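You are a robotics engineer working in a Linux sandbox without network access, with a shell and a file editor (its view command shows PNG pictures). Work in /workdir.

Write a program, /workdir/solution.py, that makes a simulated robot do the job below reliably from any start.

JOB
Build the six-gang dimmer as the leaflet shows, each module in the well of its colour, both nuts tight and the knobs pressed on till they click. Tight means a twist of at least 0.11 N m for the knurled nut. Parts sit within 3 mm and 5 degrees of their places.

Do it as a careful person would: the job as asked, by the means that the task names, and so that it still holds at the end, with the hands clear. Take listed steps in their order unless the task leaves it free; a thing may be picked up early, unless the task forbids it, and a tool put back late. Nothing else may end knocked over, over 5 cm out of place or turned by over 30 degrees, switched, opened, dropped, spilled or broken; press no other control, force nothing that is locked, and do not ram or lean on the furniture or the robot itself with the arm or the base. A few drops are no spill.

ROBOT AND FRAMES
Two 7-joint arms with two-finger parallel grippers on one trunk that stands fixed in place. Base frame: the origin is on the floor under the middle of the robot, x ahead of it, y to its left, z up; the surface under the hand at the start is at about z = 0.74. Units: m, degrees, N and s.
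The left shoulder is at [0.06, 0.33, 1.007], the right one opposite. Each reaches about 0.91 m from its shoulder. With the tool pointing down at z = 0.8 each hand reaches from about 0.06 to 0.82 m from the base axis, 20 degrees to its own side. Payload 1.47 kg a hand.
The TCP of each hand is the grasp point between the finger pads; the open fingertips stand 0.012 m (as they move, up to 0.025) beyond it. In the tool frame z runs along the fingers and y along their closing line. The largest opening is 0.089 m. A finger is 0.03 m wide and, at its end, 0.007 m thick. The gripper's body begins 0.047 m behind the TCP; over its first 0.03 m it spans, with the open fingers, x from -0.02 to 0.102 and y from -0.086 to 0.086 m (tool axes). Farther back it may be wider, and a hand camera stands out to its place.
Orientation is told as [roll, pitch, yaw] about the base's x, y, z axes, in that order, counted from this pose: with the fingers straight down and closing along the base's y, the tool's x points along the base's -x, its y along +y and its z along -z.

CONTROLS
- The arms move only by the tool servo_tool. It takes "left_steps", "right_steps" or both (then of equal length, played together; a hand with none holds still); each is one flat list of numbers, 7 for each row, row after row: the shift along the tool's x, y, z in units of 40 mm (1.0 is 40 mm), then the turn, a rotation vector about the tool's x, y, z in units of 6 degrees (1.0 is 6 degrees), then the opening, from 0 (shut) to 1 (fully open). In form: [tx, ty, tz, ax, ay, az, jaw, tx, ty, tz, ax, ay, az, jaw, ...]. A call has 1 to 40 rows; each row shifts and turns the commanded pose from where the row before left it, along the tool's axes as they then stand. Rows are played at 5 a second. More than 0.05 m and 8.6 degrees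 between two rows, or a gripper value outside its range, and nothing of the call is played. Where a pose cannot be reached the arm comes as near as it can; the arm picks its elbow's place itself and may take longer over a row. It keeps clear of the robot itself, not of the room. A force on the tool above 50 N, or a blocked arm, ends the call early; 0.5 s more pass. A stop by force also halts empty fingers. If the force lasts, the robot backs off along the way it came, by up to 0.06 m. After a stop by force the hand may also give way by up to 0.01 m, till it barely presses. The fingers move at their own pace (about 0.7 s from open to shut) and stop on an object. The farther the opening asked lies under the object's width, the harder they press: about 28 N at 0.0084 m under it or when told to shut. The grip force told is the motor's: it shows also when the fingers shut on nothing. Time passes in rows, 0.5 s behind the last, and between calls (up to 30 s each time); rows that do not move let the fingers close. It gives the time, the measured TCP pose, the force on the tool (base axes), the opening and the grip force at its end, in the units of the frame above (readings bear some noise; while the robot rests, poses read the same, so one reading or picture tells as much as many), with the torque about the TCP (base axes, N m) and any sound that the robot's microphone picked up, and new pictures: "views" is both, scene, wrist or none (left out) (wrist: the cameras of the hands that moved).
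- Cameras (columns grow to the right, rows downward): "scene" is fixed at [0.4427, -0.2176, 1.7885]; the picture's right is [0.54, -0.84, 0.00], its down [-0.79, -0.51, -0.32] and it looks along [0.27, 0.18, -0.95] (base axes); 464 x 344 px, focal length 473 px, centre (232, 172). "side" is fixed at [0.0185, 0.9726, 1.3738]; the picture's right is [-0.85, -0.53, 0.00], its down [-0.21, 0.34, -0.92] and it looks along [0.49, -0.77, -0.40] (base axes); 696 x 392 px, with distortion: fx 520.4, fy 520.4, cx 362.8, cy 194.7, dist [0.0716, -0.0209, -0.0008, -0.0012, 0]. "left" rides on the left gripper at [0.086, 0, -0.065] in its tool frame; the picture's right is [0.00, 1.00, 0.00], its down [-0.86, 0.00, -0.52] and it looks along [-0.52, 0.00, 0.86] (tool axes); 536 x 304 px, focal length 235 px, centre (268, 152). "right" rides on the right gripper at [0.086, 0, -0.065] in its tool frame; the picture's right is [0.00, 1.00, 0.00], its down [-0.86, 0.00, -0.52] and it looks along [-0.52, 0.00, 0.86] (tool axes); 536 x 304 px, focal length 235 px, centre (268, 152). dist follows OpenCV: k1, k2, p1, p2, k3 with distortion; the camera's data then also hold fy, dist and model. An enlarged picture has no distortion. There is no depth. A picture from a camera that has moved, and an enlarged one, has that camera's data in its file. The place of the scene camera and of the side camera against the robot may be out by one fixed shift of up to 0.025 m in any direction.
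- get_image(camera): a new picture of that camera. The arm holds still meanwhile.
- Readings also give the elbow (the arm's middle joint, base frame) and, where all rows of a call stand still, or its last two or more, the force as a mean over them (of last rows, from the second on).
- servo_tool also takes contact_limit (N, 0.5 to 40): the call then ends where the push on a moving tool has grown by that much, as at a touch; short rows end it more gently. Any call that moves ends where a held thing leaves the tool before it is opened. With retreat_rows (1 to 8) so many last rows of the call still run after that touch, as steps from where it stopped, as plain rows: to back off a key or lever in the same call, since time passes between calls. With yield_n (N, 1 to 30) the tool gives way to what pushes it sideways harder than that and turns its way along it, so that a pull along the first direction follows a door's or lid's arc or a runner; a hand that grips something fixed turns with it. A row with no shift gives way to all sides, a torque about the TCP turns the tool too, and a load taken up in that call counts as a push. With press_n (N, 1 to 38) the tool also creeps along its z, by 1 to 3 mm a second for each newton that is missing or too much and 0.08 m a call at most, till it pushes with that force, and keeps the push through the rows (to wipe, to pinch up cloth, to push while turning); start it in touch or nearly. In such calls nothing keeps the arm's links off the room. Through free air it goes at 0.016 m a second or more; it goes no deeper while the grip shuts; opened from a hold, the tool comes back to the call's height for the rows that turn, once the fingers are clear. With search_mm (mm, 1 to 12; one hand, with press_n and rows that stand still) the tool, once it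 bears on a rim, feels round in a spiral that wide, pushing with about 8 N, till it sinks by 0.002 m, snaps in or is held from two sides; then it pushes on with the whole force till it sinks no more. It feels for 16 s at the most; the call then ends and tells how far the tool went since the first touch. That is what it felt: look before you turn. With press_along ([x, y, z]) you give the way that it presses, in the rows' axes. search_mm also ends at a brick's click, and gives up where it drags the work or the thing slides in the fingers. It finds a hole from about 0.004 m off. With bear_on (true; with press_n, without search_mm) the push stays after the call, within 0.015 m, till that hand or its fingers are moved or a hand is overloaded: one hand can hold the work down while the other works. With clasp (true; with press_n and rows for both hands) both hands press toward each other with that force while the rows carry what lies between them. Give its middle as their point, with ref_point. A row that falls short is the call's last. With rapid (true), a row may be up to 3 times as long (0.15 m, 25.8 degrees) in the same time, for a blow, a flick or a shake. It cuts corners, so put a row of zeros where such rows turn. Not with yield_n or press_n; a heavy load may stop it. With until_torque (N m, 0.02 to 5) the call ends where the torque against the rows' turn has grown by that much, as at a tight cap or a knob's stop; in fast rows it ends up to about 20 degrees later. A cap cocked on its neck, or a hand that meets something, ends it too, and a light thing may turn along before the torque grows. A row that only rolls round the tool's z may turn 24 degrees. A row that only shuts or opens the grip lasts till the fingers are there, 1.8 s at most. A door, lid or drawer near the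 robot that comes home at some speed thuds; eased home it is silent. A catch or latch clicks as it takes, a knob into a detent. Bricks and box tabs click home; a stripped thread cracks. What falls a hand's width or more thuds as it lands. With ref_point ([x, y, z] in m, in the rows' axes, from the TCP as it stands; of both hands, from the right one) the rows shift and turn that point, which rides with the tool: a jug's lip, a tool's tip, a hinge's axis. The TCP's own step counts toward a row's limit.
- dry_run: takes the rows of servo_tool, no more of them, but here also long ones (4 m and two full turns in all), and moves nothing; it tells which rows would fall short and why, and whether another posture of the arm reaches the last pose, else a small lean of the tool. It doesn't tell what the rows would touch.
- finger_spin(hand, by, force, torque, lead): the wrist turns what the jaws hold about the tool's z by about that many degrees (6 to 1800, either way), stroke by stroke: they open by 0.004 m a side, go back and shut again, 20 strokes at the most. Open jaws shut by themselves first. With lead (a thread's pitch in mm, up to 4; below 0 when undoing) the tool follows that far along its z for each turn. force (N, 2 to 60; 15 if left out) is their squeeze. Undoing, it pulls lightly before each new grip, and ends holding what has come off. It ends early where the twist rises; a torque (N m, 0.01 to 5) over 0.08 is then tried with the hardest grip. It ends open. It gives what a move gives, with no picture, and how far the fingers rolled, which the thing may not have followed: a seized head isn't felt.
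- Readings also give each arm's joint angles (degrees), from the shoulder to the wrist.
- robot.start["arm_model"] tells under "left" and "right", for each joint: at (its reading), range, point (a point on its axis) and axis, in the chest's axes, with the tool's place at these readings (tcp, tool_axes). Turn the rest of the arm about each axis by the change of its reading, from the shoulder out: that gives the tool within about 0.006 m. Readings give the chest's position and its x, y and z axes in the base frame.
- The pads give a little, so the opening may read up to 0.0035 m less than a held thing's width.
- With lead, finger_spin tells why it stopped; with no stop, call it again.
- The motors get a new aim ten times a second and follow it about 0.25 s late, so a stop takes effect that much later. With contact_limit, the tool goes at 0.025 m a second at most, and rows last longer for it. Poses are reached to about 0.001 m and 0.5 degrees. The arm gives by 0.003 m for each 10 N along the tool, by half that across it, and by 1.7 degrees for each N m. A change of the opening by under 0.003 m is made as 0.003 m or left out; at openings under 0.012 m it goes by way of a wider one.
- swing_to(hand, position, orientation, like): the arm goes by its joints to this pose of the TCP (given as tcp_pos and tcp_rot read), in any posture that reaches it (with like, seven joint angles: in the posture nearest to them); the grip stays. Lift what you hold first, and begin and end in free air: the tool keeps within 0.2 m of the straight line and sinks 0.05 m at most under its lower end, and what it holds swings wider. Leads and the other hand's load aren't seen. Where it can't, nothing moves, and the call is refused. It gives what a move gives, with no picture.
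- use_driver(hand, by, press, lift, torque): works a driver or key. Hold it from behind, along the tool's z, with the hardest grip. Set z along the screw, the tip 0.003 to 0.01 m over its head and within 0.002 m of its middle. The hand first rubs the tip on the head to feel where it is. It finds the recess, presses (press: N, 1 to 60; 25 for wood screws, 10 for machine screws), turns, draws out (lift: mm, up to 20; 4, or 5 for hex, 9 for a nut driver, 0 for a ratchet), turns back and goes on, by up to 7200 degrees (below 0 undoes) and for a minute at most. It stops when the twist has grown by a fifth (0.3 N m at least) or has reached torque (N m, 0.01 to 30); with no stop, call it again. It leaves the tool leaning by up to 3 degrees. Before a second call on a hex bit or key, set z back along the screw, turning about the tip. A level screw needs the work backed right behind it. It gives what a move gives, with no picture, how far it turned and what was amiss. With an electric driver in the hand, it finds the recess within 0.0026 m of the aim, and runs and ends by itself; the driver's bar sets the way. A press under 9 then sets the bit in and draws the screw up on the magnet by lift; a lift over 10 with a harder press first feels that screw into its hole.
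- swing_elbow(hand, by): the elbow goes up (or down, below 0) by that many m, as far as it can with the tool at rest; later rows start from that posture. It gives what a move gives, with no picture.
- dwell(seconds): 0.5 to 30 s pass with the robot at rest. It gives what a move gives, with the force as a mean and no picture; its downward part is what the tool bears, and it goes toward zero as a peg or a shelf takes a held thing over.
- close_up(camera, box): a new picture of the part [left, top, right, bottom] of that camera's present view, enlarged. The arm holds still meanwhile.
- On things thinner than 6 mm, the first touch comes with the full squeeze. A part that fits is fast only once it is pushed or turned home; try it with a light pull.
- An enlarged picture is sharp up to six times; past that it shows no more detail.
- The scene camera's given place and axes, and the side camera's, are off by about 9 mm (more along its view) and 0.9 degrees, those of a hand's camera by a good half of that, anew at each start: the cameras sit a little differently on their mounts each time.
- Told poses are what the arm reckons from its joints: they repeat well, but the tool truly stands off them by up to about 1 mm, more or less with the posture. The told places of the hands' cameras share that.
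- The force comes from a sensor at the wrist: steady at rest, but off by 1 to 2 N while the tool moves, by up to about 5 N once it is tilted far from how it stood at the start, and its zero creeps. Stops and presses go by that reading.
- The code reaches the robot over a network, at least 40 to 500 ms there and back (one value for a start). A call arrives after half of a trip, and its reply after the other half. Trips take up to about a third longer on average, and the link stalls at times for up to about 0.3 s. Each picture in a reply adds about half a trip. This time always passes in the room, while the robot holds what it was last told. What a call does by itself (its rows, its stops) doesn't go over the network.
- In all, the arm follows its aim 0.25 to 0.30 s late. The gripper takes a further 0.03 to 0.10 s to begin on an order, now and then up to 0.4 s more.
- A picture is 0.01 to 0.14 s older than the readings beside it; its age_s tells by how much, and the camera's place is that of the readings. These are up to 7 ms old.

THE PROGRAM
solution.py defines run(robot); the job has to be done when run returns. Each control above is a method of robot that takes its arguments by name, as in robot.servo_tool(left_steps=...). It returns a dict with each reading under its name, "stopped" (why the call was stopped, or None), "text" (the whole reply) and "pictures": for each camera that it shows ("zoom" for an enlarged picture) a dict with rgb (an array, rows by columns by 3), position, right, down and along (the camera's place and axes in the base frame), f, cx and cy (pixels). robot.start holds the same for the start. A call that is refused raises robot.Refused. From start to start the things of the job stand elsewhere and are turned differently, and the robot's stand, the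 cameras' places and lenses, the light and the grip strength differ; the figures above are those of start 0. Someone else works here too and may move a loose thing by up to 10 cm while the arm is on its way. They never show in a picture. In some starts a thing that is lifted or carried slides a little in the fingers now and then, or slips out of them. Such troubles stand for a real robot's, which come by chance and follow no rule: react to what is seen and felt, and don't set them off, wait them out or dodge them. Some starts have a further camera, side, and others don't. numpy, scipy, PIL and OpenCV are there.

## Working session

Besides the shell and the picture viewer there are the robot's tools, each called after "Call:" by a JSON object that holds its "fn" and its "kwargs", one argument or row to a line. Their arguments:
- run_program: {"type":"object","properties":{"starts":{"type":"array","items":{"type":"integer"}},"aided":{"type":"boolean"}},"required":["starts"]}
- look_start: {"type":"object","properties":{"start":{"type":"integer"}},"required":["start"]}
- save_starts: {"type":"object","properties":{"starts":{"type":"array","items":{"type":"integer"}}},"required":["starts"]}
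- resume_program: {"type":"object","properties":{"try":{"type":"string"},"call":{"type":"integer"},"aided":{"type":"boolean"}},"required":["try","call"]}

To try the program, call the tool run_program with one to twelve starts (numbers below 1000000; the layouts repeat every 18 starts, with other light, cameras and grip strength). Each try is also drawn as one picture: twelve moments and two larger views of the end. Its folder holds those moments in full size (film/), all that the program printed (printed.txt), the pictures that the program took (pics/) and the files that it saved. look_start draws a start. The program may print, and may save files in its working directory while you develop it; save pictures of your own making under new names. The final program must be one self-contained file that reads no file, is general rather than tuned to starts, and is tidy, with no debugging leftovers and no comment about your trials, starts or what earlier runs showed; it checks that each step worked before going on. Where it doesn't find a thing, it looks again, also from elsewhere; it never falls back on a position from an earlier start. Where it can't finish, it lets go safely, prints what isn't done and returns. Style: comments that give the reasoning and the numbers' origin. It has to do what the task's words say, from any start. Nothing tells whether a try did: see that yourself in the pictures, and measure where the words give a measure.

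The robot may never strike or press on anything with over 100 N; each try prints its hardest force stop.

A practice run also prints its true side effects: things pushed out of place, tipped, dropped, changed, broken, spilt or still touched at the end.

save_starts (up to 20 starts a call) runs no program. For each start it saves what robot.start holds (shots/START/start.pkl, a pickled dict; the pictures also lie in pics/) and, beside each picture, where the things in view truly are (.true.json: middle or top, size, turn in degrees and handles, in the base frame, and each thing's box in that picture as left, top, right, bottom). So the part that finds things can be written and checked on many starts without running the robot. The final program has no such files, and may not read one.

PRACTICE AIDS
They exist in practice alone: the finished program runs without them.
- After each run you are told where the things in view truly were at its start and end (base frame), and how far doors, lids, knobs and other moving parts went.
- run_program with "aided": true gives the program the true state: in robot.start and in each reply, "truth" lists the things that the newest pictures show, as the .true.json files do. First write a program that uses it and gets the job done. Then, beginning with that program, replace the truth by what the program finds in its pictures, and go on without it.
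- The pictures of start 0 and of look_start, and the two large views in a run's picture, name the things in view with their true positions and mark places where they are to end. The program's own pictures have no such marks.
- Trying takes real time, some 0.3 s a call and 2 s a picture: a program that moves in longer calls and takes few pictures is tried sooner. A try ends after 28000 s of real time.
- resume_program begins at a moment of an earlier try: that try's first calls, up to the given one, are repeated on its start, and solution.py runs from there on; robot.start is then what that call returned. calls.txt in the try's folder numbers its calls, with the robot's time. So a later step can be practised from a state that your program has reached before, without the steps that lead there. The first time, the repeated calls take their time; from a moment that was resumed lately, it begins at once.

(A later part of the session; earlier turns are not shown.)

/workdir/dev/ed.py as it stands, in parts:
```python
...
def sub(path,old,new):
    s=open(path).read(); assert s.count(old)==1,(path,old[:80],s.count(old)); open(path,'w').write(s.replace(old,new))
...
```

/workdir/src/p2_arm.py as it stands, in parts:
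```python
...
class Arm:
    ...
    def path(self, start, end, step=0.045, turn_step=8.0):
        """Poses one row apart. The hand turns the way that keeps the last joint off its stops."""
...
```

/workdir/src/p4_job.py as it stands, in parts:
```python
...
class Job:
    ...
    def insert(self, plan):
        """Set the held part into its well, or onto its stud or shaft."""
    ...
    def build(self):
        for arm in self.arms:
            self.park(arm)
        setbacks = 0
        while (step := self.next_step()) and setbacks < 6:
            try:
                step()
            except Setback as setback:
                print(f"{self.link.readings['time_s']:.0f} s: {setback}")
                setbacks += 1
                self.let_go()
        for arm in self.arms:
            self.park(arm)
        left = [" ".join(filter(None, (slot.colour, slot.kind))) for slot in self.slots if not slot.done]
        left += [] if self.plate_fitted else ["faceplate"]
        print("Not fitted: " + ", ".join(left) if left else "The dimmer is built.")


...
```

```bash
cd /workdir; cat dev/loc.py dev/ds.py dev/sab.py dev/hooks.py dev/build.py dev/ed.py
```

```text
from ds import *
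import time
def rings(profile): return np.vstack([circle(d,(0,0,z)) for d,z in profile])
# in a frame at the body's middle
MIDDLE={"module":0.015,"knob":0.008,"nut":0.0068}
RADIUS={"module":0.021,"knob":0.0118,"nut":0.0095}
BODY={"module":np.vstack([rectangle(0.027,0.038,(0,0,z)) for z in(0,0.03)]),"knob":rings(((0.0232,0),(0.024,0.0146),(0.0216,0.016))),"nut":rings(NUT_PROFILE)}
# (piece, image, side): side 1/-1 = shows only when top/bottom faces the camera
PIECES={"module":[(BODY["module"],"own",0,1),(rings(((0.0105,0.03),(0.0105,0.0345))),"gold",1,0.4)],
 "knob":[(BODY["knob"],"any",0,0.6),(circle(0.0216,(0,0,0.016)),"any",1,0.4),(circle(0.0232,(0,0,0)),"any",-1,0.4),(circle(0.0075,(0,0,0)),"any",-1,0.4)],
 "nut":[(BODY["nut"],"gold",0,1),(circle(0.0068,(0,0,0)),"any",-1,0.4)]}
BINS=24
class Edges:
    def __init__(s,view,colour,place):
        s.view=view; s.to_camera=view.camera().inverse(); s.eye=view.camera().place; s.scale=view.scale(place)
        s.shrink=min(1,1/(0.0004*s.scale)); s.colour=colour; s.maps={}
    def project(s,points):
        l=s.to_camera(points); return (s.view.centre+0.5+s.view.focal*l[...,:2]/l[...,2:])*s.shrink-0.5
    def map(s,name,tol):
        if (name,tol) not in s.maps:
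            if (name,0) not in s.maps:
                v=s.view
                im={"own":lambda:np.minimum(v.colour(s.colour)/0.4,1),"gold":lambda:golden(v.rgb),"any":lambda:np.log(v.rgb+10)*ANY}[name]()
                im=cv2.resize(np.float32(im),None,fx=s.shrink,fy=s.shrink,interpolation=cv2.INTER_AREA)
                gx,gy=(cv2.Sobel(im,cv2.CV_32F,*o)/4 for o in((1,0),(0,1))); m=[]
                free=cv2.resize(v.unhidden(),im.shape[1::-1])
                for b in range(BINS):
                    c,sn,_=heading(b*360/BINS); a,t=-(gx*c+gy*sn),abs(gx*sn-gy*c)
                    if name=="any": a,t=abs(a).max(2),t.max(2)
                    e=np.maximum(a-TANG*t,0); m.append(np.float32(e/(e+0.3)*free))
                s.maps[name,0]=m
            px=tol*s.scale*s.shrink; k=2*int(round(px))+1; disc=cv2.getStructuringElement(cv2.MORPH_ELLIPSE,(k,k))
            s.maps[name,tol]=np.array([np.pad(cv2.GaussianBlur(cv2.dilate(m,disc),(0,0),max(0.6,px/2)),1) for m in s.maps[name,0]])
        return s.maps[name,tol]
    def score(s,pieces,pose,shifts,tol):
        total=0; weights=0; top=(s.eye-pose.place)@pose.axes[:,2]/np.linalg.norm(s.eye-pose.place)
        for piece,name,side,w in pieces:
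            if side*top<(-0.35 if name=='gold' else 0.15) and side: continue
            pts=pose(piece); px=s.project(pts); hull=cv2.convexHull(np.float32(px),returnPoints=False)[:,0]; nxt=np.roll(hull,-1)
            sides=px[nxt]-px[hull]; L=np.hypot(*sides.T); ends=np.cumsum(L); along=(np.arange(N)+.5)*ends[-1]/N; i=np.searchsorted(ends,along); sh=((ends[i]-along)/L[i])[:,None]
            P=pts[hull[i]]*sh+pts[nxt[i]]*(1-sh); b=np.round(np.arctan2(-sides[i,0],sides[i,1])*BINS/2/np.pi).astype(int)%BINS
            m=s.map(name,tol); u=np.clip(np.round(s.project(P+shifts[:,None])).astype(int)+1,0,np.array(m.shape[:0:-1])-1)
            total=total+w*m[b,u[...,1],u[...,0]].mean(1); weights+=w
        return total/(weights if NORM else 1)
ANY=3; TANG=1.5; N=32; NORM=0
def lattice(n,step): return (np.moveaxis(np.indices((2*n+1,)*3),0,-1).reshape(-1,3)-n)*step
def locate(kind,colour,views,cands,npeaks=3,verbose=False):
    r=RADIUS[kind]; mid=UP*MIDDLE[kind]; pieces=[(p-mid,*o) for p,*o in PIECES[kind]]
    E=[Edges(v,colour,cands.mean(0)) for v in views]
    def score(pieces,pose,shifts,tol): return sum(e.score(pieces,pose,shifts,tol) for e in E)/len(E)
    def best(poses,shifts,tol,pcs=pieces):
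        S=np.array([score(pcs,p,shifts,tol) for p in poses]); i,j=np.unravel_index(S.argmax(),S.shape); return S[i,j],Pose(poses[i].place+shifts[j],poses[i].axes)
    ball=Rotation.random(300,random_state=0).apply(UP*r); c0=cands.mean(0)
    S=score([(ball,pieces[0][1],0,1)],Pose(c0),cands-c0,0.25*r)
    if kind=='module': turns=Rotation.random(300,random_state=0).as_matrix()
    else: turns=Rotation.random(60,random_state=0).as_matrix()
    out=[]
    rng=np.random.default_rng(0)
    def refine(p,levels):
        for f in levels:
            s,p=best([p]+[p.nudged(np.append(np.zeros(3),rng.normal(0,f*1.2,3))) for _ in range(16)],lattice(1,f*r*0.5),round(f*r*0.5,5))
        return s,p
    for k in range(npeaks):
        c=cands[S.argmax()]; s0=S.max(); S[np.linalg.norm(cands-c,axis=1)<r]=-1
        s1,p=best([Pose(c,t) for t in turns],lattice(2,0.14*r),0.12*r)
        s,p=refine(p,(0.2,0.14,0.1,0.07))
        out.append((s,p,s0))
    out.sort(key=lambda o:-o[0]); p=out[0][1]
    alts=[refine(p.moved(np.array([0,0,0,0,a,0])),(0.1,0.07,0.07,0.04,0.04)) for a in np.arange(0,2*np.pi,np.pi/2 if kind=='module' else np.pi)]
    alts.sort(key=lambda o:-o[0])
    return alts[0][0],alts[0][1],[o[0] for o in out[1:]],alts[1][0]
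def candidates(s,exclude_truth=False):
    r=RADIUS[s['kind']]; R=s['radius']*(0.6 if s['radius']<0.05 else 1.1)
    C=block(s['near'][0]+np.array([-R,R]),s['near'][1]+np.array([-R,R]),(TABLE+0.006,TABLE+0.07),0.25*r)
    known=[np.array(f[2])+UP*MIDDLE[f[0]] for f in s['filled'] if f[0]==s['kind']]+[o for o in s['others']]+([s['c']] if exclude_truth else [])
    for k in known: C=C[np.linalg.norm(C-k,axis=1)>1.5*r]
    return C
def overlay(s,pose):
    row=[]
    for v in s['views']:
        im=np.uint8(v.rgb.clip(0,255)).copy()
        for piece,_,side,_ in PIECES[s['kind']][::len(PIECES[s['kind']])-1]:
            if side and side*(v.camera().place-pose.place)@pose.axes[:,2]<0: continue
            h=cv2.convexHull(np.int32(v.project(pose(piece-UP*MIDDLE[s['kind']]))*16)); cv2.polylines(im,[h],True,(0,255,255),1,cv2.LINE_AA,4)
        row.append(crop(v,s['c'],0.036 if s['kind']=='module' else 0.022,112,im))
    return row
if __name__=='__main__':
    S=[s for s in dataset() if (s['radius']<0.05)==(sys.argv[2]=='near') and s['kind']==sys.argv[1]]; ims=[]
    for k,s in enumerate(S):
        if len(sys.argv)>3 and str(k) not in sys.argv[3:]: continue
        t=time.time(); q,p,rest,alt=locate(s['kind'],s['colour'],s['views'],candidates(s))
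        e=(p.place-s['c'])*1000; bad=np.linalg.norm(e)>(9 if s['kind']=='module' else 2.5) or abs(p.tilt-s['tilt'])>12
        print(k,'q %.2f alt %.2f'%(q,alt),np.array(rest),'err',np.round(e,1),'tilt %d/%d'%(p.tilt,s['tilt']),'%.1fs'%(time.time()-t),'BAD' if bad else '')
        row=overlay(s,p); cv2.putText(row[0],'%d'%k,(2,12),0,0.45,(255,255,0),1); ims.append(np.hstack(row+[np.zeros((112,6,3),np.uint8)]))
    sheet(ims,3)
from off import *
import glob,pickle,os
def dataset():
    S=[]
    for d in sorted(glob.glob('/workdir/runs/02[67]*')):
        D,arms=loadrun(d); P=D['pics']
        for i,p in enumerate(P):
            if 'stray' in p:
                s=dict(p['stray'],run=d[-11:].strip('/'),i=i,views=[mk(q,arms) for q in P[i:i+4]],box=arms[p['hand']].box); s['c']=np.array(s['truth']['centre']); s['tilt']=s['truth']['tilt']; S.append(s)
    return S
def crop(v,c,r=0.028,n=150,img=None):
    u=v.project(c); k=r*v.scale(c)*2/n
    M=np.float32([[k,0,u[0]-k*n/2],[0,k,u[1]-k*n/2]]); return cv2.warpAffine(np.uint8((v.rgb if img is None else img).clip(0,255)),M,(n,n),flags=cv2.WARP_INVERSE_MAP|cv2.INTER_LINEAR)
if __name__=='__main__':
    S=[s for s in dataset() if s['radius']<0.05 and s['kind']==sys.argv[1]]; print(len(S)); ims=[]
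    for k,s in enumerate(S[int(sys.argv[2]):int(sys.argv[3])]):
        row=[crop(v,s['c'],0.036 if s['kind']=='module' else 0.022,112) for v in s['views']]; cv2.putText(row[0],'%d t%d'%(k+int(sys.argv[2]),s['tilt']),(2,12),0,0.45,(255,255,0),1); ims.append(np.hstack(row+[np.zeros((112,6,3),np.uint8)]))
    sheet(ims,3)
# ---- saboteur: lets go of the held part at a chosen moment of the carry
RNG = np.random.default_rng()
SAB = dict(at=None, t0=0)
_play = Arm.play
def play(self, poses, **options):
    if self.held and SAB['at'] is not None and len(poses) > 1 and 'press_n' not in options:
        n = SAB['at'](self, poses)
        if n is not None:
            SAB['at'] = None; rows = []
            for k, (before, after) in enumerate(list(zip(poses, poses[1:]))[:n + 3]):
                step = before.inverse() @ after
                rows.append([*step.place / 0.04, *np.degrees(rotation_vector(step.axes)) / 6, (self.opening if k < n else self.width + 0.004) / FULL_OPENING])
            for first in range(0, len(rows), 40):
                self.link.call('servo_tool', **{self.name + '_steps': np.ravel(rows[first:first + 40]).tolist()}, **options)
            self.link.call('servo_tool', **{self.name + '_steps': [0] * 6 + [self.opening / FULL_OPENING]})
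            self.doubt_aim(); log('SABOTAGE', _r(self.measured.place)); SAB['dropped'] = self.measured((0, 0, 0.02))
            raise Setback('the part slipped out of the fingers (sabotage)')
    return _play(self, poses, **options)
Arm.play = play
def after(seconds):
    st = {}
    def at(arm, poses):
        now = arm.link.readings['time_s']; left = seconds - (now - st.setdefault('t0', now))
        return max(0, int(left / 0.2)) if left < 0.2 * (len(poses) - 1) + 0.3 else None
    return at
def near_box(radius, z=9):
    def at(arm, poses):
        ks = [k for k, p in enumerate(poses[1:]) if apart((p @ arm.held).place, arm.box.place) < radius and (p @ arm.held).place[2] < z]
        return ks[0] if ks else None
    return at
# ---- development hooks
import pickle, traceback, functools, time
LOG, PICS, STACK, STATE = [], [], [], {}
def _r(v, n=1, k=1000): return np.round(np.asarray(v, float) * k, n).tolist()
def log(*a):
    LOG.append('%6.1f %s %s' % (STATE['link'].readings['time_s'] if 'link' in STATE else 0, '/'.join(STACK[-2:]), ' '.join(str(x) for x in a)))
def _trace(cls, name):
    f = getattr(cls, name)
    @functools.wraps(f)
    def g(*a, **k):
        STACK.append(name)
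        try: return f(*a, **k)
        except Setback as e:
            if not getattr(e, 'seen', 0): log('SETBACK', e); e.seen = 1
            raise
        finally: STACK.pop()
    setattr(cls, name, g)
for _n, _f in list(vars(Job).items()):
    if callable(_f) and _n not in ('__init__', 'build', 'next_step', 'finished', 'under_plate', 'fit_next', 'finish'): _trace(Job, _n)
_call = Link.call
def call(self, control, **k):
    STATE['link'] = self
    r = _call(self, control, **k)
    if r.get('truth'): STATE['truth'] = r['truth']
    if 'time_s' in r and control != 'get_image':
        h = k.get('hand') or ('left' if 'left_steps' in k else 'right')
        extra = [l[:230] for l in r['text'].split('\n') if not l.startswith(('time_s', 'left_', 'right_', 'chest', 'truth')) and 'joints allow' not in l]
        o = {a: b for a, b in k.items() if not a.endswith('steps') and a not in ('hand', 'like', 'position', 'orientation', 'press_along')}
        log('#%d' % STATE.get('n', 0), h[0], control[:5], len(k.get(h + '_steps', ())) // 7, o or '', _r(r[h + '_tcp_pos']), r[h + '_tcp_rot'], 'F', r[h + '_force'], 'w', _r(r[h + '_grip_width']), [round(q) for q in r[h + '_joint angles']], extra or '')
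    STATE['n'] = STATE.get('n', 0) + 1
    return r
Link.call = call
_vinit = View.__init__
def vinit(self, arm, picture):
    _vinit(self, arm, picture); self.index = len(PICS)
    d = {k: v for k, v in picture.items() if k != 'rgb'}
    d.update(png=cv2.imencode('.png', np.asarray(picture['rgb'])[..., ::-1])[1], tag='/'.join(STACK), hand=arm.name, tcp=(arm.measured.place, arm.measured.axes), width=arm.width,
             truth=STATE.get('truth'), held=arm.held and (arm.held.place, arm.held.axes), time=arm.link.readings['time_s'], fits=[])
    PICS.append(d)
    if hasattr(arm, 'camera'): d['slip'] = (arm.measured @ arm.camera).change_to(self.told)
View.__init__ = vinit
_fit = fit
def fit(kind, view, start, spread, reach=0.003):
    p, q = _fit(kind, view, start, spread, reach); d = start.inverse() @ p
    PICS[view.index]['fits'].append(dict(kind=kind, start=(start.place, start.axes), pose=(p.place, p.axes), q=q))
    log('FIT', view.index, kind, 'q %.2f' % q, _r(p.place), 'yaw %.1f' % p.yaw, 'd', _r(d.place), _r(np.degrees(rotation_vector(d.axes)), 1, 1)); return p, q
_solve = solve_mount
def solve_mount(s, box):
    m, b, e = _solve(s, box); log('MOUNT', _r(m[:3]), _r(np.degrees(m[3:]), 2, 1), 'box', _r(b.place), '%.2f' % b.yaw, 'rms', _r(e, 2), len(s)); return m, b, e
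_plan = Bench.plan
def plan(self, arms, parts, slots):
    p = _plan(self, arms, parts, slots)
    if len(arms) > 1: log('PARTS', [(q.kind[0] + (q.colour or ' ')[0].strip(), *_r(q.place[:2], 0)) for q in self.parts])
    if p: log('PLAN', p.arm.name, p.part.kind, p.part.colour, _r(p.part.place[:2]), 'lean', p.grip.lean, 'w', p.grip.width, 'facing %.0f cost %.1f' % (p.facing, p.cost), 'clear', _r(self.clearance(p.tool(p.grip.points), [p.part])), p.slot and _r(p.slot.foot[:2]), p.landing)
    return p
Bench.plan = plan
_park = Job.park
def park(self, arm):
    if self.link.readings['time_s'] > STATE.get('limit', 3000) and not STATE.get('over'): STATE['over'] = 1; raise TimeoutError
    return _park(self, arm)
Job.park = park
def main(job): job.build()
def run(robot):
    job = None
    try:
        job = Job(robot); main(job)
    except Exception: print(traceback.format_exc()[-1500:])
    finally:
        open('log.txt', 'w').write('\n'.join(LOG) + '\n')
        arms = {a.name: dict(mount=a.mount, camera=(a.camera.place, a.camera.axes), box=a.box and (a.box.place, a.box.axes)) for a in job.arms} if job else {}
        pickle.dump(dict(pics=PICS, arms=arms, truth=robot.start.get('truth')), open('data.pkl', 'wb'))
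        print('t=%.0f cpu=%.0f pics=%d' % (STATE['link'].readings['time_s'], time.process_time(), len(PICS)))
"""build.py [dev [extra.py]] : joins src/p*.py into solution.py"""
import sys,glob,re
parts=[re.sub(r'^from p\d\w* import \*\n','',open(f).read(),flags=re.M).strip('\n') for f in sorted(glob.glob('/workdir/src/p*.py'))]
s='\n\n\n'.join(parts)+'\n'
if len(sys.argv)>1:
    s+='\n\n'+open('/workdir/dev/hooks.py').read()
    for f in sys.argv[2:]: s+='\n\n'+open(f).read()
open('/workdir/solution.py','w').write(s); compile(s,'solution.py','exec'); print(len(s.split('\n')),'lines')
H='/workdir/src/p0_head.py'; V='/workdir/src/p1_vision.py'; A='/workdir/src/p2_arm.py'; P='/workdir/src/p3_plan.py'; J='/workdir/src/p4_job.py'
def sub(path,old,new):
    s=open(path).read(); assert s.count(old)==1,(path,old[:80],s.count(old)); open(path,'w').write(s.replace(old,new))
def between(path,start,end,new):
    s=open(path).read(); assert s.count(start)==1,(start,s.count(start)); a=s.index(start); b=s.index(end,a) if end else len(s); open(path,'w').write(s[:a]+new+s[b:])
```

```bash
cd /workdir; python - <<'E'
import sys; sys.path.insert(0,'dev')
from ed import *
sub(J,"setbacks < 6","setbacks < 10")
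E
echo "STATE['limit']=2200" > dev/lim.py; python dev/build.py dev dev/lim.py; cat dev/off.py dev/lg.sh dev/show.py dev/d1.py
```

```text
1419 lines
import sys; sys.path.insert(0,'/workdir/src'); sys.path.insert(0,'/workdir/dev')
from p4_job import *; from dl import *
np.set_printoptions(precision=2,suppress=True,linewidth=200)
KIND={'dimmer module':'module','knurled nut':'nut','dimmer knob':'knob','faceplate':'plate'}
class FA(Arm):
    measured=None; width=0.02
    def __init__(s,name):
        s.name=name; s.side=1 if name=='left' else -1; s.shoulder=np.array([0.06,0.33*s.side,1.007]); s.mount=np.zeros(6); s.box=None; s.parked=False; s.held=None
def mk(p,arms,w=None):
    a=arms[p['hand']]; a.measured=Pose(*p['tcp']); a.width=p.get('width',w); return View(a,p)
def loadrun(d):
    D=load(d if d.startswith('/') else '/workdir/runs/'+d); arms={h:FA(h) for h in('left','right')}
    for h,a in D.get('arms',{}).items():
        arms[h].mount=a['mount']; arms[h].camera=Pose(*a['camera']); arms[h].box=a['box'] and Pose(*a['box'])
    return D,arms
def draw(v,kind,pose,img=None,col=(0,255,255)):
    im=(v.rgb if img is None else img).clip(0,255).astype(np.uint8).copy(); P,N,_=outline(v,SHAPES[kind][1],pose)
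    for u in v.project(pose(P)): cv2.circle(im,(int(u[0]*16),int(u[1]*16)),14,col,-1,cv2.LINE_AA,4)
    return im
#!/bin/bash
# lg.sh run t0 t1 [width]
awk -v a=$2 -v b=$3 '$1>=a && $1<=b' /workdir/runs/$1/log.txt | sed -E "s/\[(-?[0-9]+, ){6}-?[0-9]+\] //; s/'contact_limit'/cl/; s/, /,/g; s/servo/s/; s/stopped in row ([0-9]+) \((left|right) hand\): the force on the tool changed by as much as.*/TOUCH \1/; s/ +/ /g" | grep -v PARTS | cut -c1-${4:-200}
"""show.py run cols scale idx... : pictures with their fits (start red, result cyan)"""
from off import *
D,arms=loadrun(sys.argv[1]); ims=[]
for i in map(int,sys.argv[4:]):
    p=D['pics'][i]; m=arms[p['hand']].mount
    if 'calibrate' in p['tag']: arms[p['hand']].mount=np.zeros(6)
    v=mk(p,arms); im=p['rgb'].astype(np.float32)
    for f in p['fits']: im=draw(v,f['kind'],Pose(*f['pose']),draw(v,f['kind'],Pose(*f['start']),im,(255,0,255)))
    im=np.uint8(im); cv2.putText(im,'%d %s %s'%(i,p['tag'][-22:],[round(float(f['q']),2) for f in p['fits']]),(3,14),0,0.5,(255,255,0),1,cv2.LINE_AA); ims.append(im); arms[p['hand']].mount=m
sheet(ims,int(sys.argv[2]),sc=float(sys.argv[3]))
NAMES = {'module': 'dimmer module', 'nut': 'knurled nut', 'knob': 'dimmer knob'}
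def all_truth(job, arm):
    T = {}
    for cam in ('scene', arm.name):
        for t in job.link.call('get_image', camera=cam).get('truth') or []: T[tuple(t['centre'])] = t
    return list(T.values())
def photograph(job, arm, part, before):
    arm.held = None; job.let_go(); job.link.call('dwell', seconds=2)
    job.look(arm, np.append(SAB['dropped'][:2], TABLE), arm.outward(SAB['dropped']), CAMERA_PITCH, (-0.05, 0, 0.17))
    arm.view()
    known = [q.place for q in job.bench.parts] + [s.seat(arm, 0).place for s in job.slots if s.filled and s.kind == part.kind] + before
    T = [t for t in all_truth(job, arm) if t['name'] == NAMES[part.kind] and all(apart(t['centre'], k) > 0.006 for k in known)]
    if not T: print('lost', part.kind); return None
    t = min(T, key=lambda t: apart(t['centre'], SAB['dropped'])); c = np.array(t['centre'])
    print('%.0f' % job.link.readings['time_s'], part.kind, t['centre'], 'tilt', t['tilt'], 'from', np.round(SAB['dropped'], 2))
    if t['tilt'] < 3 and t['foot_top_z'][0] < 0.7415 and apart(c, arm.box.place) > 0.07:
        part.pose = Pose((*c[:2], TABLE), turn(t['yaw'])); part.failures = 0; job.bench.parts.append(part); return None
    a = min(job.arms, key=lambda a: apart(a.shoulder, c) + 0.1 * a.parked)
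    sets = [(c + np.append(RNG.normal(0, 0.006, 2), 0), 0.045)]
    if abs(a.box.inverse()(c)[:2]).max() < 0.1: sets.append((a.box((0, 0, 0.03)), 0.1))
    for place, radius in sets:
        vs = job.look_round(a, place, radius)
        PICS[vs[0].index]['stray'] = dict(kind=part.kind, colour=part.colour, truth=t, near=place, radius=radius, plate=job.plate_fitted,
            filled=[(s.kind, s.colour, s.seat(a, 0).place) for s in job.slots if s.filled], others=list(before), fixtures={k: (p.place, p.axes) for k, p in job.bench.fixtures.items()})
    return c
def drop(job, kind, how, strays):
    slots = [s for s in job.slots if s.kind == kind and not s.filled]
    for attempt in range(3):
        parts = [p for p in job.bench.parts if any(s.takes(p) for s in slots)]
        plan = job.bench.plan(job.arms, parts, slots)
        if plan is None: return
        arm, part = plan.arm, plan.part; SAB['dropped'] = None
        try:
            part.failures += 1; job.inspect(plan); plan = job.bench.plan([arm], [part], slots)
            if plan is None: continue
            job.take(plan); job.bench.parts.remove(part)
            if how == 'tilt' or not plan.slot:
                spot, facing = job.bench.free_spot(plan, arm)
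                job.travel(arm, Pose(np.append(spot[:2], 0.85), tool_axes(facing, plan.grip.lean)))
                job.travel(arm, Pose(np.append(spot[:2], 0.83 + 0.03 * attempt), tool_axes(facing, RNG.uniform(45, 60) if plan.grip.lean < 30 else -10)))
                SAB['at'] = after(0); arm.play([arm.aim] * 3)
            else:
                SAB['at'] = {'box': near_box(RNG.uniform(0.04, 0.1)), 'late': after(RNG.uniform(5, 9))}[how]
                job.insert(plan); SAB['at'] = None; job.finish(plan); job.in_doubt = False; continue
        except Setback as e:
            SAB['at'] = None
            if SAB['dropped'] is None:
                print(e); SAB['dropped'] = arm.measured((0, 0, 0.02))
                if 'slipped' not in str(e): job.let_go(); continue
        c = photograph(job, arm, part, strays)
        if c is not None:
            strays.append(c)
            hit = [s for s in slots if apart(s.seat(arm, 0).place, c) < (0.03 if kind == 'module' else 0.012)]
            for s in hit: s.filled = s.done = s.blocked = True; s.filled = False; s.kind = 'x'
            return
def guarded(job, step):
    try: step()
    except Setback as e: print(e); job.let_go()
```

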